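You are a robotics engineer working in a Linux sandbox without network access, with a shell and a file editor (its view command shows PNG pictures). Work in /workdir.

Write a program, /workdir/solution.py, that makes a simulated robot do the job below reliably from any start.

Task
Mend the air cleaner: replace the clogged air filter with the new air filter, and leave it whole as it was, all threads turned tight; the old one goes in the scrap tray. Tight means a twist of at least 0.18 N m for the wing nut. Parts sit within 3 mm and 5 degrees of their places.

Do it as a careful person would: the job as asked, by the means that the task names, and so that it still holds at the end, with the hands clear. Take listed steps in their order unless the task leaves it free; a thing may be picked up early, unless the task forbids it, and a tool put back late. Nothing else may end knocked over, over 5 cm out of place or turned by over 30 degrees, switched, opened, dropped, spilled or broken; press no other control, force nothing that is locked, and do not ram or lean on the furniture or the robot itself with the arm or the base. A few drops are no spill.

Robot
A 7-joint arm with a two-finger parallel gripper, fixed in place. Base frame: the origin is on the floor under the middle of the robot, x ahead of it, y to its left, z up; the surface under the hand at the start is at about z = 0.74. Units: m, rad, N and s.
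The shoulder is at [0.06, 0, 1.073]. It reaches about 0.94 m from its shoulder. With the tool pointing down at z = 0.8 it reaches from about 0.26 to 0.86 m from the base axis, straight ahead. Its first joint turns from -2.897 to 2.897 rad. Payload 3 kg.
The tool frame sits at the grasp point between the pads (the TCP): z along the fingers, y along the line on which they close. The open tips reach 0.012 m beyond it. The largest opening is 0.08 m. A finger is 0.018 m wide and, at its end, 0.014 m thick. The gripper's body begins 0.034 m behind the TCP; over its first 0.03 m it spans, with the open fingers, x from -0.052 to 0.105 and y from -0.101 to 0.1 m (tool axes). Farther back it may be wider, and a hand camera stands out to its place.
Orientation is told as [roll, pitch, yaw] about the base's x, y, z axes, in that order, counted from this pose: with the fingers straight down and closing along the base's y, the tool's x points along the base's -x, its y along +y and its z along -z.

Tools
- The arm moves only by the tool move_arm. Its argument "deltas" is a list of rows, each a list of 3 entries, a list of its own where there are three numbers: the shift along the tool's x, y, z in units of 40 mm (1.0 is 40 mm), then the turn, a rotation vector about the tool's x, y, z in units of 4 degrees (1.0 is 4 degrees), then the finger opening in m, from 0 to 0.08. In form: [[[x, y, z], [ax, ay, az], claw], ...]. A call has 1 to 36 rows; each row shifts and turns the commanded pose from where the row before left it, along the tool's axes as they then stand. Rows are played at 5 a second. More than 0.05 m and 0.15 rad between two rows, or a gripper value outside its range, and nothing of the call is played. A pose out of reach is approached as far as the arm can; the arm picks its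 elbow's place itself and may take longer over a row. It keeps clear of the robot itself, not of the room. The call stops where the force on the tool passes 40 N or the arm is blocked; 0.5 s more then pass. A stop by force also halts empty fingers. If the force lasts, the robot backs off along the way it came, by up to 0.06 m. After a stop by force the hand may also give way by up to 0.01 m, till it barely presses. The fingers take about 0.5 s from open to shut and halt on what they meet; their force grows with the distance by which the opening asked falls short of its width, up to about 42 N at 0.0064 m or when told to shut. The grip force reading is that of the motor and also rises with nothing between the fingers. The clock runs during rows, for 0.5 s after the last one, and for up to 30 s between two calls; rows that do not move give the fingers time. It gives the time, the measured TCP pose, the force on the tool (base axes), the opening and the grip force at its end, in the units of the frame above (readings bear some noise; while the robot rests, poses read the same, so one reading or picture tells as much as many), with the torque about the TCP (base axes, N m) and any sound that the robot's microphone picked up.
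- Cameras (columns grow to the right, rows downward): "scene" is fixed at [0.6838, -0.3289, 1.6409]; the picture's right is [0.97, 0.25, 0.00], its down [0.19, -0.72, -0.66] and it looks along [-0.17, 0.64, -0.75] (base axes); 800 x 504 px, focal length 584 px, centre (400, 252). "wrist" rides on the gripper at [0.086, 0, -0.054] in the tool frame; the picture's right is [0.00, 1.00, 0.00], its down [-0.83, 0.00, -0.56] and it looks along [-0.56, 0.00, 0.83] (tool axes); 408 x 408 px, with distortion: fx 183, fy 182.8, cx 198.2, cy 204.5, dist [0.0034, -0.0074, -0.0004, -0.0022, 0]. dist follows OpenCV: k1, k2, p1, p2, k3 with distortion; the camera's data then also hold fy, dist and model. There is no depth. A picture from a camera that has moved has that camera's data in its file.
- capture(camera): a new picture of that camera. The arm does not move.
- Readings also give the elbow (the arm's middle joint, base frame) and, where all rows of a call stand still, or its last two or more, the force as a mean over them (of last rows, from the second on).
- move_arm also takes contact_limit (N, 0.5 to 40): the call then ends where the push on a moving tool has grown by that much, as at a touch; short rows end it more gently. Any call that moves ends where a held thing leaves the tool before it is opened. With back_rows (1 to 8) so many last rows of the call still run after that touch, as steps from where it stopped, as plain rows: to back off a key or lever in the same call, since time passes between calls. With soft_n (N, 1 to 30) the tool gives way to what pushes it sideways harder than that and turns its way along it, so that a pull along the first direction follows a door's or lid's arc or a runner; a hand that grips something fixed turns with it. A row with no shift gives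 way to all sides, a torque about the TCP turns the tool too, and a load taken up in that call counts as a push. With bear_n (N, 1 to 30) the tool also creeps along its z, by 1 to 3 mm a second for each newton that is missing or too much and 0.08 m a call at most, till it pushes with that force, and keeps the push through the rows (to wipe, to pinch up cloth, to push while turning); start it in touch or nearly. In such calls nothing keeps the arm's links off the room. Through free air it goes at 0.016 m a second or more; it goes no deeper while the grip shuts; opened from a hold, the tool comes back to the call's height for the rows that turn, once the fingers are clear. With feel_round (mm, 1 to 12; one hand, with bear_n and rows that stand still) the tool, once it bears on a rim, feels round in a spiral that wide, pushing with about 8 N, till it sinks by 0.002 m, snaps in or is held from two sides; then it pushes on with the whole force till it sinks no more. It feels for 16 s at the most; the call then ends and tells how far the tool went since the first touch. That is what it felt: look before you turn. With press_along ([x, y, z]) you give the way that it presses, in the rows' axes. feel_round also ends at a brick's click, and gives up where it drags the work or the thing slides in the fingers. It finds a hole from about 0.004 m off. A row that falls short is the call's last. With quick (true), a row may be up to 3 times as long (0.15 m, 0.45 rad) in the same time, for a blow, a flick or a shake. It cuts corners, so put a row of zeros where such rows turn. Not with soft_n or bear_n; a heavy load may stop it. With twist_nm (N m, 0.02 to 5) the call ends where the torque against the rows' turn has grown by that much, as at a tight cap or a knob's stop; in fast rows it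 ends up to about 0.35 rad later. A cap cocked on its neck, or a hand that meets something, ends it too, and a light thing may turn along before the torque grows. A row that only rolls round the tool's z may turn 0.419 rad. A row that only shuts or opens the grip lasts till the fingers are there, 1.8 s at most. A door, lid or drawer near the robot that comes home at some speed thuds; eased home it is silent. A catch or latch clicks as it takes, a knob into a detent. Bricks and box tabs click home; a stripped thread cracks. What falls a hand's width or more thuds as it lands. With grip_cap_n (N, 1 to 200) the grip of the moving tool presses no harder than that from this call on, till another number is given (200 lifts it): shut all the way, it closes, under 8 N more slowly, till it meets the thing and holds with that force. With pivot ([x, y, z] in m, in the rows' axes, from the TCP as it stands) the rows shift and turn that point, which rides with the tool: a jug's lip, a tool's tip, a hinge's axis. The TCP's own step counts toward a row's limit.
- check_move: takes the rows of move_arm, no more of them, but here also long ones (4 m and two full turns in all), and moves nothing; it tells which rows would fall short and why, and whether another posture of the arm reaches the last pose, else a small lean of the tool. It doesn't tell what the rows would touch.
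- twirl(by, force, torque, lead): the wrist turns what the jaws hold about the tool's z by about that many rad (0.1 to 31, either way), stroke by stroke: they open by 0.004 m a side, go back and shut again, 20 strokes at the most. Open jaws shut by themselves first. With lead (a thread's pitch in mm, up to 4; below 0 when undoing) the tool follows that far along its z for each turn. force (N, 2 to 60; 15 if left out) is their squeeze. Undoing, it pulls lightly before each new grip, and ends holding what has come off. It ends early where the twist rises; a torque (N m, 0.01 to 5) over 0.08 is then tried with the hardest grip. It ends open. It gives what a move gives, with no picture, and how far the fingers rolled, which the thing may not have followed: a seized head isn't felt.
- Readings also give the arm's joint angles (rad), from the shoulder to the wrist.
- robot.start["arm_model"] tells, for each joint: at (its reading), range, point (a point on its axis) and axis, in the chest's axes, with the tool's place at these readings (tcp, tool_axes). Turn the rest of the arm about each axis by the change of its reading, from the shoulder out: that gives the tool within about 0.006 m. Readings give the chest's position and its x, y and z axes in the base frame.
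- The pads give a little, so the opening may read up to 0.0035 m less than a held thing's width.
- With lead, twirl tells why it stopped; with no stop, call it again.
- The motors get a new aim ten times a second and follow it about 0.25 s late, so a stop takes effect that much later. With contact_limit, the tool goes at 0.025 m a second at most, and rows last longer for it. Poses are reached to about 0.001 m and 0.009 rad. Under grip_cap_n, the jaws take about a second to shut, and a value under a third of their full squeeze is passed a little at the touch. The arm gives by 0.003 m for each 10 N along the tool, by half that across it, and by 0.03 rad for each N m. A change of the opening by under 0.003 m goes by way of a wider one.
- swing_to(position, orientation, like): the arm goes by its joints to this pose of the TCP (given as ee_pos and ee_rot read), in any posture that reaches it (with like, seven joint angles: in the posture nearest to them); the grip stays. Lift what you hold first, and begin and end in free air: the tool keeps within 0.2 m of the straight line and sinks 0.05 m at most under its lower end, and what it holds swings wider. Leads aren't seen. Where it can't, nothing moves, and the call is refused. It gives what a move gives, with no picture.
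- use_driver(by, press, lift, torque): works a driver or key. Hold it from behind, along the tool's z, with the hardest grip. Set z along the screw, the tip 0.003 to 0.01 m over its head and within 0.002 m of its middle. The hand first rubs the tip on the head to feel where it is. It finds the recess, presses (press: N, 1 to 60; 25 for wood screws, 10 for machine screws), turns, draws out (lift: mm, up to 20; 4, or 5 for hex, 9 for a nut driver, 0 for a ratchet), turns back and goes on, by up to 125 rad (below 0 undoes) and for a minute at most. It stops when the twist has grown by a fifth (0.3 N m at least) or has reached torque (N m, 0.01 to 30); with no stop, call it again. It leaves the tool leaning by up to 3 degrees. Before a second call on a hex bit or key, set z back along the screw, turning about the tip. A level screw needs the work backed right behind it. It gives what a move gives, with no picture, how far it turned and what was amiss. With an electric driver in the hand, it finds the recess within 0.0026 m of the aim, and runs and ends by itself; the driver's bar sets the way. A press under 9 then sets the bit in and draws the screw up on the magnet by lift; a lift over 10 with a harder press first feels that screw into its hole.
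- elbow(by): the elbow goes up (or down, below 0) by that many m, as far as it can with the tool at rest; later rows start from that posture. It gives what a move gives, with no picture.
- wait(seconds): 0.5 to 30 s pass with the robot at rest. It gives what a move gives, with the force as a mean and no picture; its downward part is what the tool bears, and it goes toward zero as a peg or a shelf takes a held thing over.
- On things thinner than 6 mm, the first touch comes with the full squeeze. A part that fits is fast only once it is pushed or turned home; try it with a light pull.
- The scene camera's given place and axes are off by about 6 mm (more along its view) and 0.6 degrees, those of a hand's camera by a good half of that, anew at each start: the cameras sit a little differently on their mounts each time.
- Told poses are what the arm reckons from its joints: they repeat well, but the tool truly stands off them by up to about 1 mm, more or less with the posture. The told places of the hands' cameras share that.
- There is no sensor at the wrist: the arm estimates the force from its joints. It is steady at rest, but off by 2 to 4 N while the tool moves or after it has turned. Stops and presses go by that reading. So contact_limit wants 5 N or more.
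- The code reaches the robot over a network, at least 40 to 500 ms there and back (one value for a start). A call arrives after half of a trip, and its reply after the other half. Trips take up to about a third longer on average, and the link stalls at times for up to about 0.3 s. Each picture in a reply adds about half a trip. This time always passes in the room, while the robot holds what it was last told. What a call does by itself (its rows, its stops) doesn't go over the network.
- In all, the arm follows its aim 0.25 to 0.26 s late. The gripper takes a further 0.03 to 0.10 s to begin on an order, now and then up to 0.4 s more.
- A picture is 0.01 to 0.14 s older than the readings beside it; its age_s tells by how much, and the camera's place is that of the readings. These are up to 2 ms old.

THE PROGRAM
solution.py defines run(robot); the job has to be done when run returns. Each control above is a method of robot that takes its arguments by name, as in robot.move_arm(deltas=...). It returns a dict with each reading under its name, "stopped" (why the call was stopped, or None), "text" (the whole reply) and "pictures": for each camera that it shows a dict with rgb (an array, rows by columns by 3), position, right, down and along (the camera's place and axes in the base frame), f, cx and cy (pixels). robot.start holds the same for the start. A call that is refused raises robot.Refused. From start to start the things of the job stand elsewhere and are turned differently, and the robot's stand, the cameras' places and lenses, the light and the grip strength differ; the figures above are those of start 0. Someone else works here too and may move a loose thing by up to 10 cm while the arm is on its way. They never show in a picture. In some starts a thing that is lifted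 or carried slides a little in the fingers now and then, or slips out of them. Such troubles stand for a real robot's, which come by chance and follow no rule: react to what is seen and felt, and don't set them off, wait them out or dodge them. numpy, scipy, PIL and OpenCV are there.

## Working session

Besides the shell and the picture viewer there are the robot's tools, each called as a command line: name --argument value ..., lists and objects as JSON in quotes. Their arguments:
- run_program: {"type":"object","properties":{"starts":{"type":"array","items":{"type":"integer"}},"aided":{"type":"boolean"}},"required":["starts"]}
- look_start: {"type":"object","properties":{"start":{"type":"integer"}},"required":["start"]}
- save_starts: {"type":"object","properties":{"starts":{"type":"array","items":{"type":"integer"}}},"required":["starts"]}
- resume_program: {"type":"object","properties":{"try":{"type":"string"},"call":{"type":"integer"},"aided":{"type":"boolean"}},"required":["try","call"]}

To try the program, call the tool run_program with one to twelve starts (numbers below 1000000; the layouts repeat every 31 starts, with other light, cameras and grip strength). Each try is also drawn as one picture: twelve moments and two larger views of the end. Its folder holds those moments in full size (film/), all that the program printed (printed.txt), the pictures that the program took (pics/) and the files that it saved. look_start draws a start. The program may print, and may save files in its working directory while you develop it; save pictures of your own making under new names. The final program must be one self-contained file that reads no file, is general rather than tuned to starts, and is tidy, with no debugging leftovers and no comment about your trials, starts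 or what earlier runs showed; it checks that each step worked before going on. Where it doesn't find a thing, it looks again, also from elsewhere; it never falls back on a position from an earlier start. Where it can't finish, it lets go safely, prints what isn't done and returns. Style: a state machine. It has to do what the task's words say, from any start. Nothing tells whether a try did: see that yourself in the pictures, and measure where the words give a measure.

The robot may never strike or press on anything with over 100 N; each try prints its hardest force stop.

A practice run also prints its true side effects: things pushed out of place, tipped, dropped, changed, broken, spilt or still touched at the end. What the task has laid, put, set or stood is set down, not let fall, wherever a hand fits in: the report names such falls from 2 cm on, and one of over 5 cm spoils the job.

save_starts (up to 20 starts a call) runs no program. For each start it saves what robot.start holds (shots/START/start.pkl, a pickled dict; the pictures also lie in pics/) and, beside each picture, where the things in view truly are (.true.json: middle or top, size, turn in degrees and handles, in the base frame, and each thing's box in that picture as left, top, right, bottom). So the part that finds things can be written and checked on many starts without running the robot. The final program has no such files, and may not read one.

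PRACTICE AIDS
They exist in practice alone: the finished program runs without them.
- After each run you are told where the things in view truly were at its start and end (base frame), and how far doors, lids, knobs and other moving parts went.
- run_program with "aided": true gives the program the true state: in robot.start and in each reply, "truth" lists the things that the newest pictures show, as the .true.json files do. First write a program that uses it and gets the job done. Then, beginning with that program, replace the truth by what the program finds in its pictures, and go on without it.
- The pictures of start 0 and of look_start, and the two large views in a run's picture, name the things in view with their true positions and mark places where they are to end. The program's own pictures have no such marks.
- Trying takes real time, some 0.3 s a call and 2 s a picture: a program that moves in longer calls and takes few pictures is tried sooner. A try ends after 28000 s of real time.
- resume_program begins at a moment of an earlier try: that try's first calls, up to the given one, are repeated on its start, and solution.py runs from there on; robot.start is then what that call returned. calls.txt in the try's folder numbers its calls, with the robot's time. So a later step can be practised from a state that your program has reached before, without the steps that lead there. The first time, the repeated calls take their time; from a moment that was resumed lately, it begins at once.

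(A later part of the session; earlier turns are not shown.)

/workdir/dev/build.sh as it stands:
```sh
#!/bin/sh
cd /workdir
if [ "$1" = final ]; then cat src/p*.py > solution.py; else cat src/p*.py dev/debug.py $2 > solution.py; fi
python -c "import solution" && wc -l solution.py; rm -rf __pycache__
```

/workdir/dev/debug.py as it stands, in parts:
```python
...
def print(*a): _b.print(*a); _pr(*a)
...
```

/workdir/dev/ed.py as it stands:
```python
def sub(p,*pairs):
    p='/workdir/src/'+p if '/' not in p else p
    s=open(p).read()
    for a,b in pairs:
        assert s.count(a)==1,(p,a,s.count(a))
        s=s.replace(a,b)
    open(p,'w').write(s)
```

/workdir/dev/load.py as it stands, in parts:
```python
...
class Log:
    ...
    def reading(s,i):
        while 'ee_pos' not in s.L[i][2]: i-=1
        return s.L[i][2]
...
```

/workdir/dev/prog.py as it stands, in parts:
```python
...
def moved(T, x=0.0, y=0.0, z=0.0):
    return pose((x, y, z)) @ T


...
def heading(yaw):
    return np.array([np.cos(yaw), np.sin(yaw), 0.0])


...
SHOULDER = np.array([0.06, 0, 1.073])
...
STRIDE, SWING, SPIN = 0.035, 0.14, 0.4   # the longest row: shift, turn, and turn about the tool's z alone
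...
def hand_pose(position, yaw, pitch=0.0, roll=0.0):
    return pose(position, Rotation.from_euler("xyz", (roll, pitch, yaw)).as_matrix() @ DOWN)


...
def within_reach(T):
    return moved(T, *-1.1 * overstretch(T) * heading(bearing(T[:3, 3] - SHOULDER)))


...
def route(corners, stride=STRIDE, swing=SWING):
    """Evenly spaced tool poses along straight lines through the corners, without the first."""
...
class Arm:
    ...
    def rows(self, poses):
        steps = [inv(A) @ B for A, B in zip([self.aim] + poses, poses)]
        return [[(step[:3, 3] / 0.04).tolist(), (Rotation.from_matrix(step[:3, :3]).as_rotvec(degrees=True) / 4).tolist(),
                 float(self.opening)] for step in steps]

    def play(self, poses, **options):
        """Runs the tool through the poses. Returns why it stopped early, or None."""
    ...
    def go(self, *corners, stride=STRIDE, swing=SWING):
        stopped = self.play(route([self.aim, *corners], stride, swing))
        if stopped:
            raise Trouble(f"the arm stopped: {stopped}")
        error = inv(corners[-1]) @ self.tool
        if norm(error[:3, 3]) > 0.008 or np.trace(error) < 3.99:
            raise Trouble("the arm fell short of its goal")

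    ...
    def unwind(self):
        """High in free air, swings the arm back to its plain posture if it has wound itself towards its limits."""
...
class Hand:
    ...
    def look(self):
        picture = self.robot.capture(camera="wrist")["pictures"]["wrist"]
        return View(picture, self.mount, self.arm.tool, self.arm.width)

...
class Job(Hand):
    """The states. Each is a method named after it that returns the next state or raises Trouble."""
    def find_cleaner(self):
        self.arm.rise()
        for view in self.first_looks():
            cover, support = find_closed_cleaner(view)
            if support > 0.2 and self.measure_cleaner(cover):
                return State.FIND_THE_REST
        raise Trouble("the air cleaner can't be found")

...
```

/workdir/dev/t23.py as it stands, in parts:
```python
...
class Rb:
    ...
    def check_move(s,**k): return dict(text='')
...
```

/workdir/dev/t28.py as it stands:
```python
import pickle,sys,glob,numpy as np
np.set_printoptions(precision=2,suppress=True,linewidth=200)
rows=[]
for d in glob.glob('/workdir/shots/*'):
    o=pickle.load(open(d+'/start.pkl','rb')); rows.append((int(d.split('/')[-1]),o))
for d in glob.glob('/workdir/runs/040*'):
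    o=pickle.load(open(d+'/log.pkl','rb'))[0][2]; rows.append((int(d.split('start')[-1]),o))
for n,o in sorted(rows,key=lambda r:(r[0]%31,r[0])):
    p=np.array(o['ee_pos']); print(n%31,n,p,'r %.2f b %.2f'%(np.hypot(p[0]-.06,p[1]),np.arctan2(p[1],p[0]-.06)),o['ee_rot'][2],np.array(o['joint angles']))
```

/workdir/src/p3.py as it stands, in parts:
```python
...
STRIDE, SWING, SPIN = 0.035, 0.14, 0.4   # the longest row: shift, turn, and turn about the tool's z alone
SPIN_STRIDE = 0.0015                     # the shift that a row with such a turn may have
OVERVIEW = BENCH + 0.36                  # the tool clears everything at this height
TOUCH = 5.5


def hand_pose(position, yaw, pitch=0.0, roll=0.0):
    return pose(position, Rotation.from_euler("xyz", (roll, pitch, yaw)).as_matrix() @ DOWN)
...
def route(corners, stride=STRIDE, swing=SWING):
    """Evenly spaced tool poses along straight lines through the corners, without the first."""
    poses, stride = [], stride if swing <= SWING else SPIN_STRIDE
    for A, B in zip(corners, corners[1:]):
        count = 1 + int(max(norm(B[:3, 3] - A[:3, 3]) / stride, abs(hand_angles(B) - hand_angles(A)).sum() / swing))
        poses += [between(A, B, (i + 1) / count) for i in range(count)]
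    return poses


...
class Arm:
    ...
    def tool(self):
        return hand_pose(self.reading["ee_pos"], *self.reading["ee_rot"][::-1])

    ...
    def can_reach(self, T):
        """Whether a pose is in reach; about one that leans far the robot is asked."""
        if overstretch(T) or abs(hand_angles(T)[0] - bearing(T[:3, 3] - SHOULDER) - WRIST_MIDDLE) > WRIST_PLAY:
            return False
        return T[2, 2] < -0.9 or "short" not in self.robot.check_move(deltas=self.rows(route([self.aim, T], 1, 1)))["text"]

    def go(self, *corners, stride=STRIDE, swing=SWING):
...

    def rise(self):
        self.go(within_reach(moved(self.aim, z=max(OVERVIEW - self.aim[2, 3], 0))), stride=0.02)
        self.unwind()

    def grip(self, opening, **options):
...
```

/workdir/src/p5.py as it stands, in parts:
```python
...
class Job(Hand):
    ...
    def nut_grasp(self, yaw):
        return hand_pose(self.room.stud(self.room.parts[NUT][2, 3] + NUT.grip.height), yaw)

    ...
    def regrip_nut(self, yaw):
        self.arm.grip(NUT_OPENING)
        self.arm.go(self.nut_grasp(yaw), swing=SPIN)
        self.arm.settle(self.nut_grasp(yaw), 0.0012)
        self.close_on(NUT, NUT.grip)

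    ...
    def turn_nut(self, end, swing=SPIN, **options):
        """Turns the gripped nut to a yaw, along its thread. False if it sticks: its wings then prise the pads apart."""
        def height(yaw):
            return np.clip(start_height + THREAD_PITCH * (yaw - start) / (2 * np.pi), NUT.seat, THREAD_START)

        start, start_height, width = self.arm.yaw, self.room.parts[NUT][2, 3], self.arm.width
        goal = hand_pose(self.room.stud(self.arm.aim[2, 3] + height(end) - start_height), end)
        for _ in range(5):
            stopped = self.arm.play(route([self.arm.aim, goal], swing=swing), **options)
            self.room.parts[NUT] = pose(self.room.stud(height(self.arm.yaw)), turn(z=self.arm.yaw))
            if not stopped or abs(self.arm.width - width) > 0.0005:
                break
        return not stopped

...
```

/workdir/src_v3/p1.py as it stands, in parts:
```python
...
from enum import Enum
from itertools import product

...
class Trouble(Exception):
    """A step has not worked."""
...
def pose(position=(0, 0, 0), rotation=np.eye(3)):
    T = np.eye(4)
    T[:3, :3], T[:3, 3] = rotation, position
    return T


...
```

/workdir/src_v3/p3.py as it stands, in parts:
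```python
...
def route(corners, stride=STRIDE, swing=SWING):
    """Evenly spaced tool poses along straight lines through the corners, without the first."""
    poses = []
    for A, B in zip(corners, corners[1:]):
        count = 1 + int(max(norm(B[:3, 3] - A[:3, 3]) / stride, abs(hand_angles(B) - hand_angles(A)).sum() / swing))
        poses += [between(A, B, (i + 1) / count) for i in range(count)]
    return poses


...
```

run_program --starts '[45,61]' --aided true

```text
start 45: the program ran to its end; ended at 8 s after 10 calls; force stops 0; side effects: none; picture: runs/044_start45/film.png
truly, at the start (base frame, m): new air filter middle [0.046, 0.572, 0.766], turned -39.0 degrees; air cleaner cover middle [0.187, 0.578, 0.853], turned 0.0 degrees; wing nut middle [0.187, 0.578, 0.902], turned 0.0 degrees; scrap top [0.447, 0.603, 0.744], turned 0.0 degrees
truly, at the end (base frame, m): new air filter middle [0.046, 0.572, 0.766], turned -39.0 degrees; air cleaner cover middle [0.187, 0.578, 0.853], turned 0.0 degrees; wing nut middle [0.187, 0.578, 0.902], turned 0.0 degrees; scrap top [0.447, 0.603, 0.744], turned 0.0 degrees
start [-0.1475, 0.3621, 1.1774] 0.0 [1.098, -0.679, 0.763, 2.232, 0.452, 1.452, 1.679] [-0.0599, -0.109, 1.356] 
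unwind [-0.1475, 0.3621, 1.1774] 0.0 [1.098, -0.679, 0.763, 2.232, 0.452, 1.452, 1.679] [-0.0599, -0.109, 1.356] 
step [-0.1147, 0.3616, 1.2102] 0.002 [0.89, -0.81, 0.777, 2.176, 0.534, 1.602, 1.504] [-0.1031, -0.11, 1.3331] 
unwind [-0.1147, 0.3616, 1.2102] 0.002 [0.89, -0.81, 0.777, 2.176, 0.534, 1.602, 1.504] [-0.1031, -0.11, 1.3331] 
step [-0.0812, 0.3618, 1.244] 0.0 [0.55, -1.012, 0.792, 2.086, 0.677, 1.833, 1.246] [-0.1731, -0.0739, 1.29] 
unwind [-0.0812, 0.3618, 1.244] 0.0 [0.55, -1.012, 0.792, 2.086, 0.677, 1.833, 1.246] [-0.1731, -0.0739, 1.29] 
step [-0.0489, 0.3618, 1.2762] 0.0 [-0.326, -1.569, 0.522, 1.901, 1.056, 2.532, 0.641] [-0.226, 0.14, 1.145] 
unwind [-0.0489, 0.3618, 1.2762] 0.0 [-0.326, -1.569, 0.522, 1.901, 1.056, 2.532, 0.641] [-0.226, 0.14, 1.145] 
the arm fell short of its goal
step [-0.0485, 0.3617, 1.2763] 0.0 [-0.326, -1.569, 0.522, 1.901, 1.054, 2.532, 0.641] [-0.226, 0.14, 1.145] 
unwind [-0.0485, 0.3617, 1.2763] 0.0 [-0.326, -1.569, 0.522, 1.901, 1.054, 2.532, 0.641] [-0.226, 0.14, 1.145] 
the arm fell short of its goal
step [-0.0485, 0.3617, 1.2763] 0.0 [-0.326, -1.569, 0.522, 1.901, 1.054, 2.532, 0.641] [-0.226, 0.14, 1.145]

start 61: the program ran to its end; ended at 8 s after 10 calls; force stops 0; side effects: none; picture: runs/044_start61/film.png
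truly, at the start (base frame, m): new air filter middle [0.183, 0.497, 0.766], turned 115.0 degrees; air cleaner cover middle [0.187, 0.628, 0.853], turned 0.0 degrees; wing nut middle [0.187, 0.628, 0.902], turned 0.0 degrees; scrap top [0.447, 0.653, 0.744], turned 0.0 degrees
truly, at the end (base frame, m): new air filter middle [0.183, 0.497, 0.766], turned 115.0 degrees; air cleaner cover middle [0.187, 0.628, 0.853], turned 0.0 degrees; wing nut middle [0.187, 0.628, 0.902], turned 0.0 degrees; scrap top [0.447, 0.653, 0.744], turned 0.0 degrees
start [-0.1652, 0.3758, 1.1982] 0.0 [1.089, -0.604, 0.787, 2.126, 0.415, 1.477, 1.738] [-0.053, -0.0892, 1.366] 
unwind [-0.1652, 0.3758, 1.1982] 0.0 [1.089, -0.604, 0.787, 2.126, 0.415, 1.477, 1.738] [-0.053, -0.0892, 1.366] 
step [-0.1329, 0.3757, 1.2312] 0.002 [0.864, -0.745, 0.813, 2.068, 0.518, 1.628, 1.555] [-0.0979, -0.0921, 1.3439] 
unwind [-0.1329, 0.3757, 1.2312] 0.002 [0.864, -0.745, 0.813, 2.068, 0.518, 1.628, 1.555] [-0.0979, -0.0921, 1.3439] 
step [-0.0992, 0.3757, 1.2644] 0.002 [0.244, -1.208, 0.796, 1.939, 0.867, 2.073, 1.107] [-0.221, -0.0089, 1.239] 
unwind [-0.0992, 0.3757, 1.2644] 0.002 [0.244, -1.208, 0.796, 1.939, 0.867, 2.073, 1.107] [-0.221, -0.0089, 1.239] 
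the arm fell short of its goal
step [-0.0819, 0.3757, 1.2818] 0.0 [-0.138, -1.449, 0.628, 1.852, 1.045, 2.402, 0.853] [-0.236, 0.09, 1.178] 
unwind [-0.0819, 0.3757, 1.2818] 0.0 [-0.138, -1.449, 0.628, 1.852, 1.045, 2.402, 0.853] [-0.236, 0.09, 1.178] 
the arm fell short of its goal
step [-0.082, 0.3756, 1.2818] 0.0 [-0.138, -1.45, 0.628, 1.85, 1.045, 2.402, 0.853] [-0.236, 0.0899, 1.1769] 
unwind [-0.082, 0.3756, 1.2818] 0.0 [-0.138, -1.45, 0.628, 1.85, 1.045, 2.402, 0.853] [-0.236, 0.0899, 1.1769] 
the arm fell short of its goal
step [-0.082, 0.3756, 1.2818] 0.0 [-0.138, -1.449, 0.628, 1.85, 1.045, 2.402, 0.853] [-0.236, 0.09, 1.1779]
```

save_starts --starts '[3108,3113,3114,3118,3120,3122,3130,3139,3144,3145,3149,3151,3153,3161,3170,3176,3184,3192,3201,3215]'

```text
shots/3108: start.pkl, pics/000_scene.true.json, pics/000_wrist.true.json
shots/3113: start.pkl, pics/000_scene.true.json, pics/000_wrist.true.json
shots/3114: start.pkl, pics/000_scene.true.json, pics/000_wrist.true.json
shots/3118: start.pkl, pics/000_scene.true.json, pics/000_wrist.true.json
shots/3120: start.pkl, pics/000_scene.true.json, pics/000_wrist.true.json
shots/3122: start.pkl, pics/000_scene.true.json, pics/000_wrist.true.json
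shots/3130: start.pkl, pics/000_scene.true.json, pics/000_wrist.true.json
shots/3139: start.pkl, pics/000_scene.true.json, pics/000_wrist.true.json
shots/3144: start.pkl, pics/000_scene.true.json, pics/000_wrist.true.json
shots/3145: start.pkl, pics/000_scene.true.json, pics/000_wrist.true.json
shots/3149: start.pkl, pics/000_scene.true.json, pics/000_wrist.true.json
shots/3151: start.pkl, pics/000_scene.true.json, pics/000_wrist.true.json
shots/3153: start.pkl, pics/000_scene.true.json, pics/000_wrist.true.json
shots/3161: start.pkl, pics/000_scene.true.json, pics/000_wrist.true.json
shots/3170: start.pkl, pics/000_scene.true.json, pics/000_wrist.true.json
shots/3176: start.pkl, pics/000_scene.true.json, pics/000_wrist.true.json
shots/3184: start.pkl, pics/000_scene.true.json, pics/000_wrist.true.json
shots/3192: start.pkl, pics/000_scene.true.json, pics/000_wrist.true.json
shots/3201: start.pkl, pics/000_scene.true.json, pics/000_wrist.true.json
shots/3215: start.pkl, pics/000_scene.true.json, pics/000_wrist.true.json
```

```bash
cd /workdir && python dev/t28.py | grep -E "b (1\.[3-9]|2\.)"; grep -n "swing_to" runs/044_start45/trace.txt | head -3;  grep -h "REFUSED" runs/04[01]*/trace.txt | sort | uniq -c
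```

```text
8 8 [-0.17  0.45  1.16] r 0.51 b 2.04 0.0 [ 2.03 -0.16  0.01  2.02  0.    1.29  2.04]
8 3139 [0.12 0.54 1.1 ] r 0.55 b 1.47 0.0 [ 1.45 -0.03  0.02  2.02  0.    1.15  1.47]
8 3170 [0.04 0.55 1.19] r 0.55 b 1.60 0.0 [ 1.42 -0.06  0.18  1.83  0.01  1.37  1.6 ]
8 3201 [-0.15  0.46  1.1 ] r 0.51 b 2.00 0.0 [ 1.64 -0.15  0.34  2.16  0.06  1.13  1.96]
9 9 [0.16 0.41 1.11] r 0.42 b 1.32 0.003 [ 1.31 -0.42  0.01  2.39  0.01  1.17  1.32]
13 13 [-0.03  0.39  1.15] r 0.40 b 1.79 0.0 [ 1.16 -0.6   0.51  2.36  0.29  1.33  1.52]
13 3113 [0.   0.51 1.14] r 0.51 b 1.68 -0.004 [ 0.6  -0.3   0.98  2.06  0.27  1.27  1.48]
13 3144 [-0.08  0.47  1.12] r 0.49 b 1.86 0.0 [ 0.93 -0.31  0.85  2.14  0.25  1.22  1.67]
14 14 [0.05 0.51 1.12] r 0.51 b 1.60 0.0 [ 1.03 -0.18  0.53  2.12  0.1   1.18  1.52]
14 45 [-0.15  0.36  1.18] r 0.42 b 2.09 0.0 [ 1.1  -0.68  0.76  2.23  0.45  1.45  1.68]
14 3145 [0.09 0.43 1.17] r 0.43 b 1.50 0.0 [ 1.23 -0.42  0.23  2.24  0.1   1.32  1.41]
14 3176 [-0.17  0.37  1.2 ] r 0.44 b 2.13 -0.001 [ 1.04 -0.64  0.83  2.12  0.45  1.49  1.73]
16 47 [0.12 0.53 1.1 ] r 0.54 b 1.46 0.002 [ 1.42 -0.05  0.04  2.06  0.    1.13  1.46]
18 18 [-0.01  0.5   1.17] r 0.50 b 1.71 0.0 [ 0.64 -0.35  0.94  2.02  0.29  1.34  1.48]
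18 3118 [-0.18  0.45  1.1 ] r 0.51 b 2.06 -0.003 [ 2.15 -0.13 -0.08  2.14 -0.01  1.14  2.07]
18 3149 [0.02 0.5  1.09] r 0.50 b 1.65 0.0 [ 0.91 -0.19  0.7   2.18  0.14  1.11  1.54]
19 19 [0.15 0.34 1.18] r 0.36 b 1.31 0.0 [ 1.25 -0.65  0.05  2.4   0.03  1.39  1.28]
20 20 [-0.06  0.49  1.18] r 0.51 b 1.82 0.0 [ 0.87 -0.28  0.84  1.97  0.21  1.36  1.65]
20 3120 [-0.04  0.53  1.19] r 0.53 b 1.75 0.0 [ 1.06 -0.12  0.66  1.88  0.07  1.36  1.7 ]
22 53 [-0.16  0.46  1.09] r 0.51 b 2.02 0.002 [ 1.65 -0.14  0.35  2.17  0.05  1.1   1.98]
22 3122 [0.15 0.36 1.16] r 0.37 b 1.32 0.0 [ 1.26 -0.61  0.04  2.42  0.03  1.33  1.3 ]
22 3184 [0.18 0.5  1.1 ] r 0.51 b 1.34 0.002 [ 1.33 -0.13  0.02  2.14  0.    1.13  1.34]
22 3215 [-0.11  0.47  1.17] r 0.50 b 1.91 0.002 [ 1.11 -0.26  0.72  2.02  0.17  1.32  1.77]
27 27 [0.1  0.37 1.16] r 0.37 b 1.45 0.0 [ 1.34 -0.61  0.09  2.41  0.06  1.34  1.4 ]
30 30 [0.1  0.48 1.16] r 0.48 b 1.49 -0.002 [ 1.19 -0.26  0.28  2.1   0.07  1.28  1.44]
30 3130 [0.02 0.51 1.13] r 0.52 b 1.65 0.002 [ 0.92 -0.18  0.69  2.08  0.12  1.2   1.56]
30 3161 [0.06 0.54 1.15] r 0.54 b 1.58 0.0 [ 1.34 -0.06  0.23  1.93  0.01  1.27  1.57]
2:   REFUSED swing_to it found no way there; nothing moved
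6:   REFUSED swing_to it found no way there; nothing moved
10:   REFUSED swing_to it found no way there; nothing moved
      1    REFUSED move_arm row 1 steps farther than a row can; nothing moved
     56    REFUSED swing_to it found no way there; nothing moved
```

```bash
cd /workdir && cat > dev/x_cur.py <<'E'
def _run(robot):
    j=Job(robot); a=j.arm
    def p(t): print(t,a.reading['ee_pos'],a.reading['ee_rot'][2],a.reading['joint angles'],a.reading['elbow'],a.reading['stopped'] or '')
    x,y,z=a.reading['ee_pos']
    if abs(x+0.1475)<0.002:
        for pos,yaw,like in (((0.2,0.45,1.2),1.2,None),((0.2,0.45,1.2),0,None),((x+0.1,y,z+0.05),0,None),((x+0.03,y,z),0,None),((x,y,z+0.05),0,None),((x,y,z),2.0,None),((x,y,z),2.0,1),((x,y,z),0.3,1)):
            try:
                q=list(a.reading['joint angles']); q[6]-=yaw
                a.reading=robot.swing_to(position=list(pos),orientation=[0,0,yaw],**({'like':q} if like else {})); p(f'swung {pos}'); break
            except robot.Refused as e: print(pos,yaw,e)
    elif abs(x+0.1652)<0.002:
        for yaw in (1.6,2.8,3.6):
            try: a.go(hand_pose((x,y,z),yaw),swing=SPIN)
            except Trouble as e: print(e)
            p('spin'); a.unwind(); p('unwind')
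    else:
        a.play(route([a.aim,hand_pose((x+0.28,y+0.04,z),0.25)],0.148,0.14),quick=True); p('quick'); a.unwind(); p('unwind')
E
dev/build.sh dev dev/x_cur.py
```

```text
1494 solution.py
```

run_program --starts '[45,61,3176]' --aided true

```text
start 45: the program ran to its end; ended at 2 s after 4 calls; force stops 0; side effects: none; picture: runs/046_start45/film.png
truly, at the start (base frame, m): new air filter middle [0.046, 0.572, 0.766], turned -39.0 degrees; air cleaner cover middle [0.187, 0.578, 0.853], turned 0.0 degrees; wing nut middle [0.187, 0.578, 0.902], turned 0.0 degrees; scrap top [0.447, 0.603, 0.744], turned 0.0 degrees
truly, at the end (base frame, m): new air filter middle [0.046, 0.572, 0.766], turned -39.0 degrees; air cleaner cover middle [0.187, 0.578, 0.853], turned 0.0 degrees; wing nut middle [0.187, 0.578, 0.902], turned 0.0 degrees; scrap top [0.447, 0.603, 0.744], turned 0.0 degrees
(0.2, 0.45, 1.2) 1.2 it found no way there; nothing moved
(0.2, 0.45, 1.2) 0 it found no way there; nothing moved
(-0.04749999999999999, 0.3621, 1.2274) 0 it found no way there; nothing moved
swung (-0.1175, 0.3621, 1.1774) [-0.1179, 0.3622, 1.1771] 0.0 [0.571, -1.131, 0.902, 2.213, 0.81, 1.768, 1.265] [-0.1971, -0.088, 1.2541]

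start 61: the program ran to its end; ended at 5 s after 6 calls; force stops 0; side effects: none; picture: runs/046_start61/film.png
truly, at the start (base frame, m): new air filter middle [0.183, 0.497, 0.766], turned 115.0 degrees; air cleaner cover middle [0.187, 0.628, 0.853], turned 0.0 degrees; wing nut middle [0.187, 0.628, 0.902], turned 0.0 degrees; scrap top [0.447, 0.653, 0.744], turned 0.0 degrees
truly, at the end (base frame, m): new air filter middle [0.183, 0.497, 0.766], turned 115.0 degrees; air cleaner cover middle [0.187, 0.628, 0.853], turned 0.0 degrees; wing nut middle [0.187, 0.628, 0.902], turned 0.0 degrees; scrap top [0.447, 0.653, 0.744], turned 0.0 degrees
spin [-0.1653, 0.3757, 1.1982] 1.607 [1.1, -0.602, 0.78, 2.131, 0.414, 1.468, 0.134] [-0.0509, -0.0901, 1.3669] 
unwind [-0.1653, 0.3757, 1.1982] 1.607 [1.1, -0.602, 0.78, 2.131, 0.414, 1.468, 0.134] [-0.0509, -0.0901, 1.3669] 
spin [-0.1654, 0.3756, 1.1981] 2.799 [1.091, -0.597, 0.785, 2.124, 0.414, 1.48, -1.059] [-0.052, -0.0879, 1.367] 
unwind [-0.1654, 0.3756, 1.1981] 2.799 [1.091, -0.597, 0.785, 2.124, 0.414, 1.48, -1.059] [-0.052, -0.0879, 1.367] 
spin [-0.1649, 0.3753, 1.1981] -2.676 [1.105, -0.597, 0.777, 2.129, 0.407, 1.471, -1.862] [-0.05, -0.089, 1.367] 
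unwind [-0.1649, 0.3753, 1.1981] -2.676 [1.105, -0.597, 0.777, 2.129, 0.407, 1.471, -1.862] [-0.05, -0.089, 1.367]

start 3176: the program ran to its end; ended at 3 s after 2 calls; force stops 0; side effects: none; picture: runs/046_start3176/film.png
truly, at the start (base frame, m): new air filter middle [0.046, 0.572, 0.766], turned -39.0 degrees; air cleaner cover middle [0.187, 0.578, 0.853], turned 0.0 degrees; wing nut middle [0.187, 0.578, 0.902], turned 0.0 degrees; scrap top [0.447, 0.603, 0.744], turned 0.0 degrees
truly, at the end (base frame, m): new air filter middle [0.046, 0.572, 0.766], turned -39.0 degrees; air cleaner cover middle [0.187, 0.578, 0.853], turned 0.0 degrees; wing nut middle [0.187, 0.578, 0.902], turned 0.0 degrees; scrap top [0.447, 0.603, 0.744], turned 0.0 degrees
quick [-0.0675, 0.3868, 1.1981] 0.091 [-0.024, -1.56, 0.764, 2.089, 1.08, 2.243, 0.757] [-0.254, 0.065, 1.136] 
unwind [-0.0675, 0.3868, 1.1981] 0.091 [-0.024, -1.56, 0.764, 2.089, 1.08, 2.243, 0.757] [-0.254, 0.065, 1.136]
```

```bash
cd /workdir && python - <<'E'
import json,numpy as np
N=[];D=[]
for cam,pxs in (('scene',((234,231),(172,0))),('wrist',((122,124),(0,179)))):
    c=json.load(open(f'runs/043_start61/pics/000_{cam}.json'))
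    d=[np.array(c['right'])*(px[0]-c['cx'])/c['f']+np.array(c['down'])*(px[1]-c['cy'])/c['f']+np.array(c['along']) for px in pxs]
    n=np.cross(*d);n/=np.linalg.norm(n);N.append(n);D.append(n@c['position']);print(n)
    if cam=='scene': top=(np.array(c['position']),d[1])
for z in (0.74,1,1.25,1.5):
    print(np.linalg.solve(np.array(N+[[0,0,1]]),D+[z]))
p,d=top; print(p+d*(-0.16-p[0])/d[0])
E
ls runs/044_start45/film; python - <<'E'
from PIL import Image
import glob
fs=[sorted(glob.glob(f'/workdir/runs/{r}/film/*'))[-1] for r in ('044_start45','046_start45','046_start3176','042_start45')]
ims=[Image.open(f).convert('RGB') for f in fs]; print(ims[0].size)
c=Image.new('RGB',(1200,760))
for i,im in enumerate(ims): c.paste(im.resize((600,378)),(600*(i%2),380*(i//2)))
c.save('/workdir/dev/a.png')
E
```

```text
[-0.25588521  0.9666597  -0.00958009]
[-0.93353513 -0.35682439 -0.03447482]
[-0.15212645  0.16852561  0.74      ]
[-0.16174025  0.16855746  1.        ]
[-0.17098428  0.16858809  1.25      ]
[-0.18022832  0.16861872  1.5       ]
[-0.16        0.17196534  1.29738316]
00_0s.png
01_0s.png
02_0s.png
03_5s.png
04_5s.png
05_5s.png
06_5s.png
07_5s.png
08_5s.png
09_8s.png
10_8s.png
11_8s.png
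(640, 400)
```

View /workdir/dev/a.png

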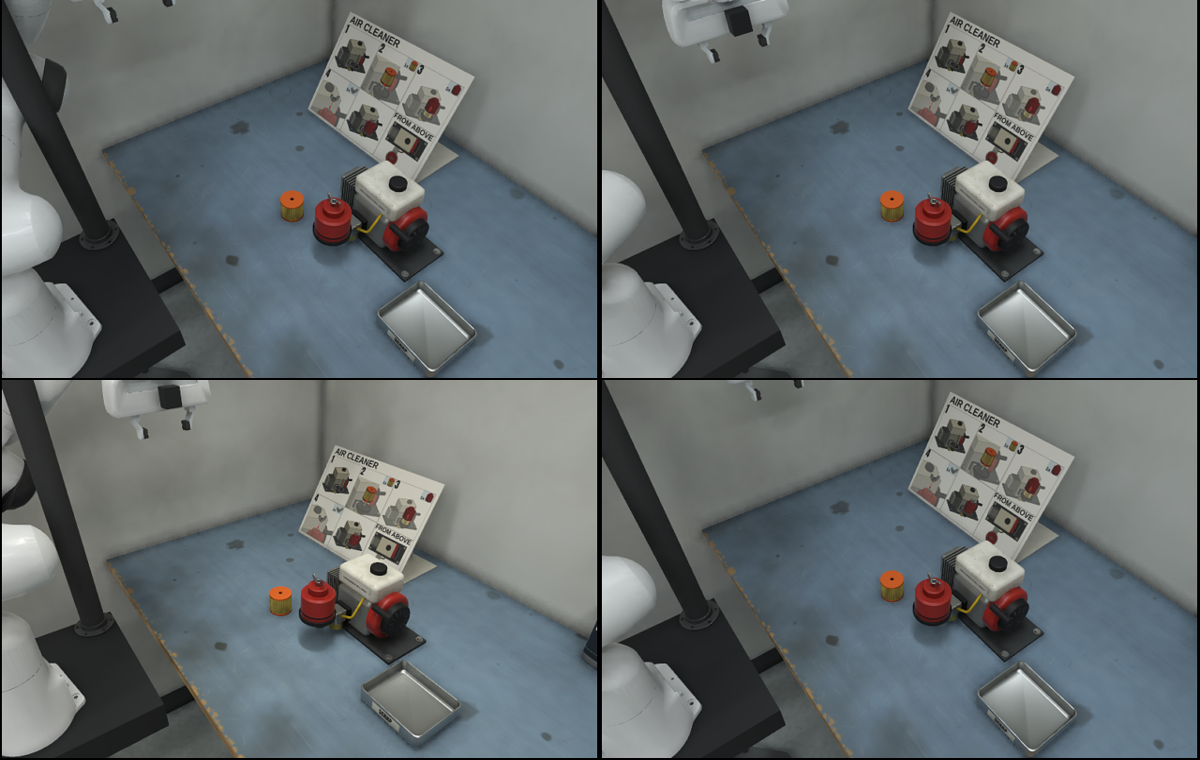

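```bash
cd /workdir && cat > dev/x_cur.py <<'E'
def _run(robot):
    j=Job(robot); a=j.arm
    def p(t): print(t,a.reading['ee_pos'],a.reading['ee_rot'],a.reading['joint angles'],a.reading['elbow'],a.reading['stopped'] or '')
    x,y,z=a.reading['ee_pos']
    def pol(b,r,z,yaw=None,pitch=0): return hand_pose((*(SHOULDER+r*heading(b))[:2],z),b if yaw is None else yaw,pitch)
    def chk(t,*c): print(t,robot.check_move(deltas=a.rows(route([a.aim,*c],1,1)))['text'][:230].replace('\n',' '))
    if x>0:
        for zz in (1.3,1.4,1.45,1.5,1.54):
            chk(zz,pol(1.2,0.275,zz),pol(1.9,0.275,zz),pol(2.47,0.275,zz))
        for zz in (1.55,1.6,1.65,1.7,1.75):
            chk(zz,pol(1.2,0.3,zz,None,-1.5),pol(1.9,0.3,zz,None,-1.5),pol(2.47,0.3,zz,None,-1.5))
        a.go(hand_pose((0.4,0.3,1.3),0.2,1.0)); p('look'); j.look()
    else:
        for k in range(7):
            try: a.go(within_reach(moved(a.aim,z=0.049)),stride=0.0495)
            except Trouble as e: print(e)
            p('up')
        a.unwind(); p('unwind')
E
dev/build.sh dev dev/x_cur.py
```

```text
1495 solution.py
```

run_program --starts '[30,45]' --aided true

```text
start 30: the program ran to its end; ended at 0 s after 1 calls; force stops 0; side effects: none; picture: runs/047_start30/film.png
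truly, at the start (base frame, m): new air filter middle [0.183, 0.497, 0.766], turned 115.0 degrees; air cleaner cover middle [0.187, 0.628, 0.853], turned 0.0 degrees; wing nut middle [0.187, 0.628, 0.902], turned 0.0 degrees; scrap top [0.447, 0.653, 0.744], turned 0.0 degrees
truly, at the end (base frame, m): new air filter middle [0.183, 0.497, 0.766], turned 115.0 degrees; air cleaner cover middle [0.187, 0.628, 0.853], turned 0.0 degrees; wing nut middle [0.187, 0.628, 0.902], turned 0.0 degrees; scrap top [0.447, 0.653, 0.744], turned 0.0 degrees
CRASH ttr(s.r,name)(**kw)
           ~~~~~~~~~~~~~~~~~^^^^^^
           ~~~~~~~~~~~~^^
Refused: the rows must be a list of 1 to 36 entries

start 45: the program ran to its end; ended at 7 s after 8 calls; force stops 0; side effects: none; picture: runs/047_start45/film.png
truly, at the start (base frame, m): new air filter middle [0.046, 0.572, 0.766], turned -39.0 degrees; air cleaner cover middle [0.187, 0.578, 0.853], turned 0.0 degrees; wing nut middle [0.187, 0.578, 0.902], turned 0.0 degrees; scrap top [0.447, 0.603, 0.744], turned 0.0 degrees
truly, at the end (base frame, m): new air filter middle [0.046, 0.572, 0.766], turned -39.0 degrees; air cleaner cover middle [0.187, 0.578, 0.853], turned 0.0 degrees; wing nut middle [0.187, 0.578, 0.902], turned 0.0 degrees; scrap top [0.447, 0.603, 0.744], turned 0.0 degrees
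up [-0.1467, 0.3621, 1.226] [0.002, 0.0, 0.0] [1.021, -0.698, 0.757, 2.103, 0.457, 1.583, 1.656] [-0.0701, -0.104, 1.3541] 
the arm fell short of its goal
up [-0.1471, 0.362, 1.2295] [0.0, 0.0, 0.0] [1.019, -0.695, 0.757, 2.091, 0.454, 1.592, 1.66] [-0.0701, -0.1029, 1.354] 
the arm fell short of its goal
up [-0.1472, 0.3619, 1.2294] [0.0, 0.0, 0.0] [1.019, -0.695, 0.757, 2.091, 0.454, 1.592, 1.66] [-0.0701, -0.1029, 1.354] 
the arm fell short of its goal
up [-0.1472, 0.3619, 1.2295] [0.0, 0.0, 0.0] [1.019, -0.695, 0.757, 2.091, 0.454, 1.592, 1.66] [-0.0701, -0.1029, 1.354] 
the arm fell short of its goal
up [-0.1472, 0.3619, 1.2294] [0.0, 0.0, 0.0] [1.019, -0.695, 0.757, 2.091, 0.454, 1.592, 1.66] [-0.0701, -0.1029, 1.354] 
the arm fell short of its goal
up [-0.1472, 0.3619, 1.2294] [0.0, 0.0, 0.0] [1.019, -0.695, 0.757, 2.091, 0.454, 1.592, 1.66] [-0.0701, -0.1029, 1.354] 
the arm fell short of its goal
up [-0.1472, 0.3619, 1.2294] [0.0, 0.0, 0.0] [1.019, -0.695, 0.757, 2.091, 0.454, 1.592, 1.66] [-0.0701, -0.1029, 1.354] 
unwind [-0.1472, 0.3619, 1.2294] [0.0, 0.0, 0.0] [1.019, -0.695, 0.757, 2.091, 0.454, 1.592, 1.66] [-0.0701, -0.1029, 1.354]
```

```bash
cd /workdir/dev && python - <<'E'
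from ed import sub
sub('p3.py',("    poses, stride = [], stride if swing <= SWING else SPIN_STRIDE\n","    poses = []\n"))
sub('p5.py',("self.arm.go(self.nut_grasp(yaw), swing=SPIN)","self.arm.go(self.nut_grasp(yaw), stride=SPIN_STRIDE, swing=SPIN)"),
 ("route([self.arm.aim, goal], swing=swing)","route([self.arm.aim, goal], SPIN_STRIDE, swing)"))
E
cd /workdir && cat > dev/x_cur.py <<'E'
def _run(robot):
    j=Job(robot); a=j.arm
    def p(t): print(t,a.reading['ee_pos'],a.reading['ee_rot'][2],a.reading['joint angles'],a.reading['elbow'],a.reading['stopped'] or '')
    x,y,z=a.reading['ee_pos']
    def path(pts,stride=0.03):
        pts=np.array(pts,float); out=[]
        for A,B in zip(pts,pts[1:]):
            n=1+int(max(norm((B-A)[:3])/stride,abs(B-A)[3]/(stride*4)))
            out+=[hand_pose(c[:3],c[3]) for c in np.linspace(A,B,n+1)[1:]]
        return out
    def chk(t,pts): print(t,robot.check_move(deltas=a.rows(path(pts,0.2)))['text'][:260].replace('\n',' '))
    s=(x,y,z,0)
    for zz in (1.2,):
      for X in (-0.25,-0.28):
        chk((zz,X),[s,(X,0.3,zz,0),(X,0.05,zz,0),(-0.1,0.0,zz,0),(0.0,0.15,zz,0),(0.1,0.4,zz,0)])
        chk((zz,X,'b'),[s,(X,0.3,zz,0),(X,0.05,zz,0),(-0.15,0.0,zz,0),(0.06,0.0,1.35,0),(0.1,0.4,zz,0)])
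    pts=[s,(-0.27,0.3,1.2,0),(-0.27,0.17,1.2,0),(-0.27,0.05,1.2,0),(-0.18,0,1.2,0),(-0.1,0,1.22,0)]
    for A,B in zip(pts,pts[1:]):
        a.play(path([A,B])); p('go')
        if norm(a.tool[:3,3]-B[:3])>0.01: break
        try:
            a.reading=robot.swing_to(position=[0.15,0.42,1.2],orientation=[0,0,1.36],like=[1.36,-0.4,0,2.2,0,1.3,0]); p('swung'); break
        except robot.Refused as e: print(e)
E
dev/build.sh dev dev/x_cur.py
```

```text
1500 solution.py
```

run_program --starts '[61]' --aided true

```text
start 61: the program ran to its end; ended at 12 s after 10 calls; force stops 0; side effects: none; picture: runs/048_start61/film.png
truly, at the start (base frame, m): new air filter middle [0.183, 0.497, 0.766], turned 115.0 degrees; air cleaner cover middle [0.187, 0.628, 0.853], turned 0.0 degrees; wing nut middle [0.187, 0.628, 0.902], turned 0.0 degrees; scrap top [0.447, 0.653, 0.744], turned 0.0 degrees
truly, at the end (base frame, m): new air filter middle [0.183, 0.497, 0.766], turned 115.0 degrees; air cleaner cover middle [0.187, 0.628, 0.853], turned 0.0 degrees; wing nut middle [0.187, 0.628, 0.902], turned 0.0 degrees; scrap top [0.447, 0.653, 0.744], turned 0.0 degrees
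(1.2, -0.25) every row is in reach
(1.2, -0.25, 'b') every row is in reach
(1.2, -0.28) every row is in reach
(1.2, -0.28, 'b') every row is in reach
go [-0.2706, 0.3003, 1.2] 0.0 [1.18, -0.703, 0.906, 2.086, 0.531, 1.541, 1.934] [-0.0629, -0.1281, 1.3469] 
it found no way there; nothing moved
go [-0.2697, 0.1689, 1.2001] 0.0 [1.007, -1.4, 0.785, 2.201, 0.906, 2.049, 1.707] [-0.1501, -0.224, 1.1838] 
it found no way there; nothing moved
go [-0.2698, 0.0503, 1.2006] 0.0 [1.222, -1.569, 0.686, 2.258, 0.909, 2.208, 1.878] [-0.0969, -0.2791, 1.137] 
swung [0.1503, 0.4196, 1.2] 1.361 [1.307, -0.412, 0.042, 2.164, 0.021, 1.391, -0.019] [0.0429, -0.048, 1.396]
```

```bash
cd /workdir/dev && python - <<'E'
from ed import sub
sub('p3.py',("TOUCH = 5.5\n","""TOUCH = 5.5
# The robot's stand has a mast at its rear left corner. This way leads behind it and on between it and the shoulder.
ROUND_THE_MAST = (-0.25, 0.3, 1.2), (-0.25, 0.05, 1.2), (-0.11, 0, 1.22), (0, 0.16, 1.22), (0.1, 0.42, 1.2)
"""),
("""        return T[2, 2] < -0.9 or "short" not in self.robot.check_move(deltas=self.rows(route([self.aim, T], 1, 1)))["text"]
""","""        return T[2, 2] < -0.9 or self.has_way_to(T)

    def has_way_to(self, T):
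        return "short" not in self.robot.check_move(deltas=self.rows(route([self.aim, T], 0.1, 1)))["text"]
"""),
("""    def rise(self):
""","""    def clear_mast(self):
        \"\"\"Takes the hand round the mast, feeling its way, if the forearm is hooked behind it.\"\"\"
        position, rotation = self.aim[:3, 3], self.aim[:3, :3]
        if position[0] < 0 < position[1] and not self.has_way_to(pose(ROUND_THE_MAST[-1], rotation)):
            way = np.vstack([np.linspace(*leg, 12)[1:] for leg in pairwise((position, *ROUND_THE_MAST))])
            if self.play([pose(point, rotation) for point in way], contact_limit=15):
                raise Trouble("the way round the mast is blocked")

    def rise(self):
"""),
("stride=0.02)\n        self.unwind()","stride=0.02)\n        self.clear_mast()\n        self.unwind()"))
sub('p1.py',("import product","import pairwise, product"))
E
cd /workdir && cat > dev/x_cur.py <<'E'
def _run(robot):
    j=Job(robot); a=j.arm
    def p(t): print(t,a.reading['t'],a.reading['ee_pos'],a.reading['joint angles'],a.reading['stopped'] or '')
    a.rise(); p('risen')
    print(j.find_cleaner()); p('found')
E
dev/build.sh dev dev/x_cur.py
```

```text
1496 solution.py
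```

run_program --starts '[45,61,3176,8,53,3118,3201,3215,13]' --aided true

```text
start 45: the program ran to its end; ended at 64 s after 18 calls; force stops 0; side effects: none; picture: runs/049_start45/film.png
truly, at the start (base frame, m): new air filter middle [0.046, 0.572, 0.766], turned -39.0 degrees; air cleaner cover middle [0.187, 0.578, 0.853], turned 0.0 degrees; wing nut middle [0.187, 0.578, 0.902], turned 0.0 degrees; scrap top [0.447, 0.603, 0.744], turned 0.0 degrees
truly, at the end (base frame, m): new air filter middle [0.046, 0.572, 0.766], turned -39.0 degrees; air cleaner cover middle [0.187, 0.578, 0.853], turned 0.0 degrees; wing nut middle [0.187, 0.578, 0.902], turned 0.0 degrees; scrap top [0.447, 0.603, 0.744], turned 0.0 degrees; scrap tray middle [0.447, 0.603, 0.756], turned 0.0 degrees
risen 42.8 [0.1, 0.4197, 1.2004] [1.054, -0.468, 0.34, 2.183, 0.154, 1.407, 1.335] 
State.FIND_THE_REST
found 63.4 [0.1897, 0.5702, 0.9494] [0.944, 0.278, 0.417, 2.066, -0.152, 0.824, -1.546]

start 61: the program ran to its end; ended at 63 s after 18 calls; force stops 0; side effects: none; picture: runs/049_start61/film.png
truly, at the start (base frame, m): new air filter middle [0.183, 0.497, 0.766], turned 115.0 degrees; air cleaner cover middle [0.187, 0.628, 0.853], turned 0.0 degrees; wing nut middle [0.187, 0.628, 0.902], turned 0.0 degrees; scrap top [0.447, 0.653, 0.744], turned 0.0 degrees
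truly, at the end (base frame, m): new air filter middle [0.183, 0.497, 0.766], turned 115.0 degrees; air cleaner cover middle [0.187, 0.628, 0.853], turned 0.0 degrees; wing nut middle [0.187, 0.628, 0.902], turned 0.0 degrees; scrap top [0.447, 0.653, 0.744], turned 0.0 degrees; scrap tray middle [0.447, 0.653, 0.756], turned 0.0 degrees; air cleaner leaflet middle [-0.164, 0.848, 0.873], turned 19.0 degrees
risen 42.5 [0.0999, 0.4197, 1.2006] [1.072, -0.466, 0.326, 2.183, 0.147, 1.405, 1.34] 
State.FIND_THE_REST
found 62.2 [0.1867, 0.6303, 0.9501] [0.918, 0.463, 0.506, 1.819, -0.278, 0.929, -1.436]

start 3176: the program ran to its end; ended at 8 s after 4 calls; force stops 0; side effects: none; picture: runs/049_start3176/film.png
truly, at the start (base frame, m): new air filter middle [0.046, 0.572, 0.766], turned -39.0 degrees; air cleaner cover middle [0.187, 0.578, 0.853], turned 0.0 degrees; wing nut middle [0.187, 0.578, 0.902], turned 0.0 degrees; scrap top [0.447, 0.603, 0.744], turned 0.0 degrees
truly, at the end (base frame, m): new air filter middle [0.046, 0.572, 0.766], turned -39.0 degrees; air cleaner cover middle [0.187, 0.578, 0.853], turned 0.0 degrees; wing nut middle [0.187, 0.578, 0.902], turned 0.0 degrees; scrap top [0.447, 0.603, 0.744], turned 0.0 degrees
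CRASH ,name)(**kw)
           ~~~~~~~~~~~~~~~~~^^^^^^
           ~~~~~~~~~~~~^^
Refused: row 1 steps farther than a row can; nothing moved

start 8: the program ran to its end; ended at 19 s after 19 calls; force stops 0; side effects: none; picture: runs/049_start8/film.png
truly, at the start (base frame, m): new air filter middle [0.064, 0.589, 0.766], turned -87.0 degrees; air cleaner cover middle [0.187, 0.578, 0.853], turned 0.0 degrees; wing nut middle [0.187, 0.578, 0.902], turned 0.0 degrees; scrap top [0.447, 0.603, 0.744], turned 0.0 degrees
truly, at the end (base frame, m): new air filter middle [0.064, 0.589, 0.766], turned -87.0 degrees; air cleaner cover middle [0.187, 0.578, 0.853], turned 0.0 degrees; wing nut middle [0.187, 0.578, 0.902], turned 0.0 degrees; scrap top [0.447, 0.603, 0.744], turned 0.0 degrees; scrap tray middle [0.447, 0.603, 0.756], turned 0.0 degrees
risen 0.8 [-0.1715, 0.4538, 1.1641] [2.032, -0.164, 0.01, 2.016, 0.002, 1.29, 2.042] 
State.FIND_THE_REST
found 19.2 [0.1886, 0.5733, 0.9498] [1.459, 0.264, -0.113, 2.056, 0.04, 0.824, -1.658]

start 53: the program ran to its end; ended at 31 s after 18 calls; force stops 0; side effects: none; picture: runs/049_start53/film.png
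truly, at the start (base frame, m): new air filter middle [0.112, 0.63, 0.766], turned 158.0 degrees; air cleaner cover middle [0.237, 0.628, 0.853], turned 0.0 degrees; wing nut middle [0.237, 0.628, 0.902], turned 0.0 degrees; scrap top [0.497, 0.653, 0.744], turned 0.0 degrees
truly, at the end (base frame, m): new air filter middle [0.112, 0.63, 0.766], turned 158.0 degrees; air cleaner cover middle [0.237, 0.628, 0.853], turned 0.0 degrees; wing nut middle [0.237, 0.628, 0.902], turned 0.0 degrees; scrap top [0.497, 0.653, 0.744], turned 0.0 degrees; scrap tray middle [0.497, 0.653, 0.756], turned 0.0 degrees
risen 5.2 [-0.16, 0.4586, 1.0995] [1.913, -0.136, 0.099, 2.152, 0.017, 1.129, -0.012] 
State.FIND_THE_REST
found 30.3 [0.2362, 0.62, 0.9501] [1.335, 0.415, -0.045, 1.82, 0.024, 0.904, -1.712]

start 3118: the program ran to its end; ended at 21 s after 19 calls; force stops 0; side effects: none; picture: runs/049_start3118/film.png
truly, at the start (base frame, m): new air filter middle [0.044, 0.505, 0.766], turned -85.0 degrees; air cleaner cover middle [0.187, 0.528, 0.853], turned 0.0 degrees; wing nut middle [0.187, 0.528, 0.902], turned 0.0 degrees; scrap top [0.447, 0.553, 0.744], turned 0.0 degrees
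truly, at the end (base frame, m): new air filter middle [0.044, 0.505, 0.766], turned -85.0 degrees; air cleaner cover middle [0.187, 0.528, 0.853], turned 0.0 degrees; wing nut middle [0.187, 0.528, 0.902], turned 0.0 degrees; scrap top [0.447, 0.553, 0.744], turned 0.0 degrees; scrap tray middle [0.447, 0.553, 0.756], turned 0.0 degrees
risen 0.8 [-0.1802, 0.451, 1.1046] [2.145, -0.134, -0.082, 2.136, -0.012, 1.138, 2.073] 
State.FIND_THE_REST
found 20.3 [0.1858, 0.5237, 0.9504] [1.813, 0.15, -0.482, 2.236, 0.098, 0.775, -1.712]

start 3201: the program ran to its end; ended at 30 s after 18 calls; force stops 0; side effects: none; picture: runs/049_start3201/film.png
truly, at the start (base frame, m): new air filter middle [0.064, 0.589, 0.766], turned -87.0 degrees; air cleaner cover middle [0.187, 0.578, 0.853], turned 0.0 degrees; wing nut middle [0.187, 0.578, 0.902], turned 0.0 degrees; scrap top [0.447, 0.603, 0.744], turned 0.0 degrees
truly, at the end (base frame, m): new air filter middle [0.064, 0.589, 0.766], turned -87.0 degrees; air cleaner cover middle [0.187, 0.578, 0.853], turned 0.0 degrees; wing nut middle [0.187, 0.578, 0.902], turned 0.0 degrees; scrap top [0.447, 0.603, 0.744], turned 0.0 degrees; scrap tray middle [0.447, 0.603, 0.756], turned 0.0 degrees
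risen 5.2 [-0.1517, 0.4607, 1.0994] [1.911, -0.141, 0.087, 2.157, 0.012, 1.127, -0.009] 
State.FIND_THE_REST
found 29.2 [0.1858, 0.5737, 0.9499] [1.309, 0.26, 0.049, 2.056, -0.016, 0.822, -1.625]

start 3215: the program ran to its end; ended at 23 s after 18 calls; force stops 0; side effects: none; picture: runs/049_start3215/film.png
truly, at the start (base frame, m): new air filter middle [0.112, 0.63, 0.766], turned 158.0 degrees; air cleaner cover middle [0.237, 0.628, 0.853], turned 0.0 degrees; wing nut middle [0.237, 0.628, 0.902], turned 0.0 degrees; scrap top [0.497, 0.653, 0.744], turned 0.0 degrees
truly, at the end (base frame, m): new air filter middle [0.112, 0.63, 0.766], turned 158.0 degrees; air cleaner cover middle [0.237, 0.628, 0.853], turned 0.0 degrees; wing nut middle [0.237, 0.628, 0.902], turned 0.0 degrees; scrap top [0.497, 0.653, 0.744], turned 0.0 degrees; scrap tray middle [0.497, 0.653, 0.756], turned 0.0 degrees
risen 4.1 [-0.1057, 0.4738, 1.1713] [1.833, -0.19, 0.066, 2.025, 0.017, 1.306, -0.016] 
State.FIND_THE_REST
found 22.8 [0.2342, 0.6225, 0.9501] [1.279, 0.424, 0.019, 1.805, -0.003, 0.918, -1.689]

start 13: the program ran to its end; ended at 27 s after 18 calls; force stops 0; side effects: none; picture: runs/049_start13/film.png
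truly, at the start (base frame, m): new air filter middle [0.149, 0.533, 0.766], turned -33.0 degrees; air cleaner cover middle [0.287, 0.528, 0.853], turned 0.0 degrees; wing nut middle [0.287, 0.528, 0.902], turned 0.0 degrees; scrap top [0.547, 0.553, 0.744], turned 0.0 degrees
truly, at the end (base frame, m): new air filter middle [0.149, 0.533, 0.766], turned -33.0 degrees; air cleaner cover middle [0.287, 0.528, 0.853], turned 0.0 degrees; wing nut middle [0.287, 0.528, 0.902], turned 0.0 degrees; scrap top [0.547, 0.553, 0.744], turned 0.0 degrees; scrap tray middle [0.547, 0.553, 0.756], turned 0.0 degrees; air cleaner leaflet middle [0.058, 0.813, 0.873], turned 11.0 degrees
risen 4.2 [-0.0259, 0.3867, 1.1536] [1.735, -0.515, 0.045, 2.368, 0.023, 1.288, -0.023] 
State.FIND_THE_REST
found 26.3 [0.287, 0.5276, 0.95] [1.216, 0.227, -0.052, 2.105, 0.012, 0.81, -1.81]
```

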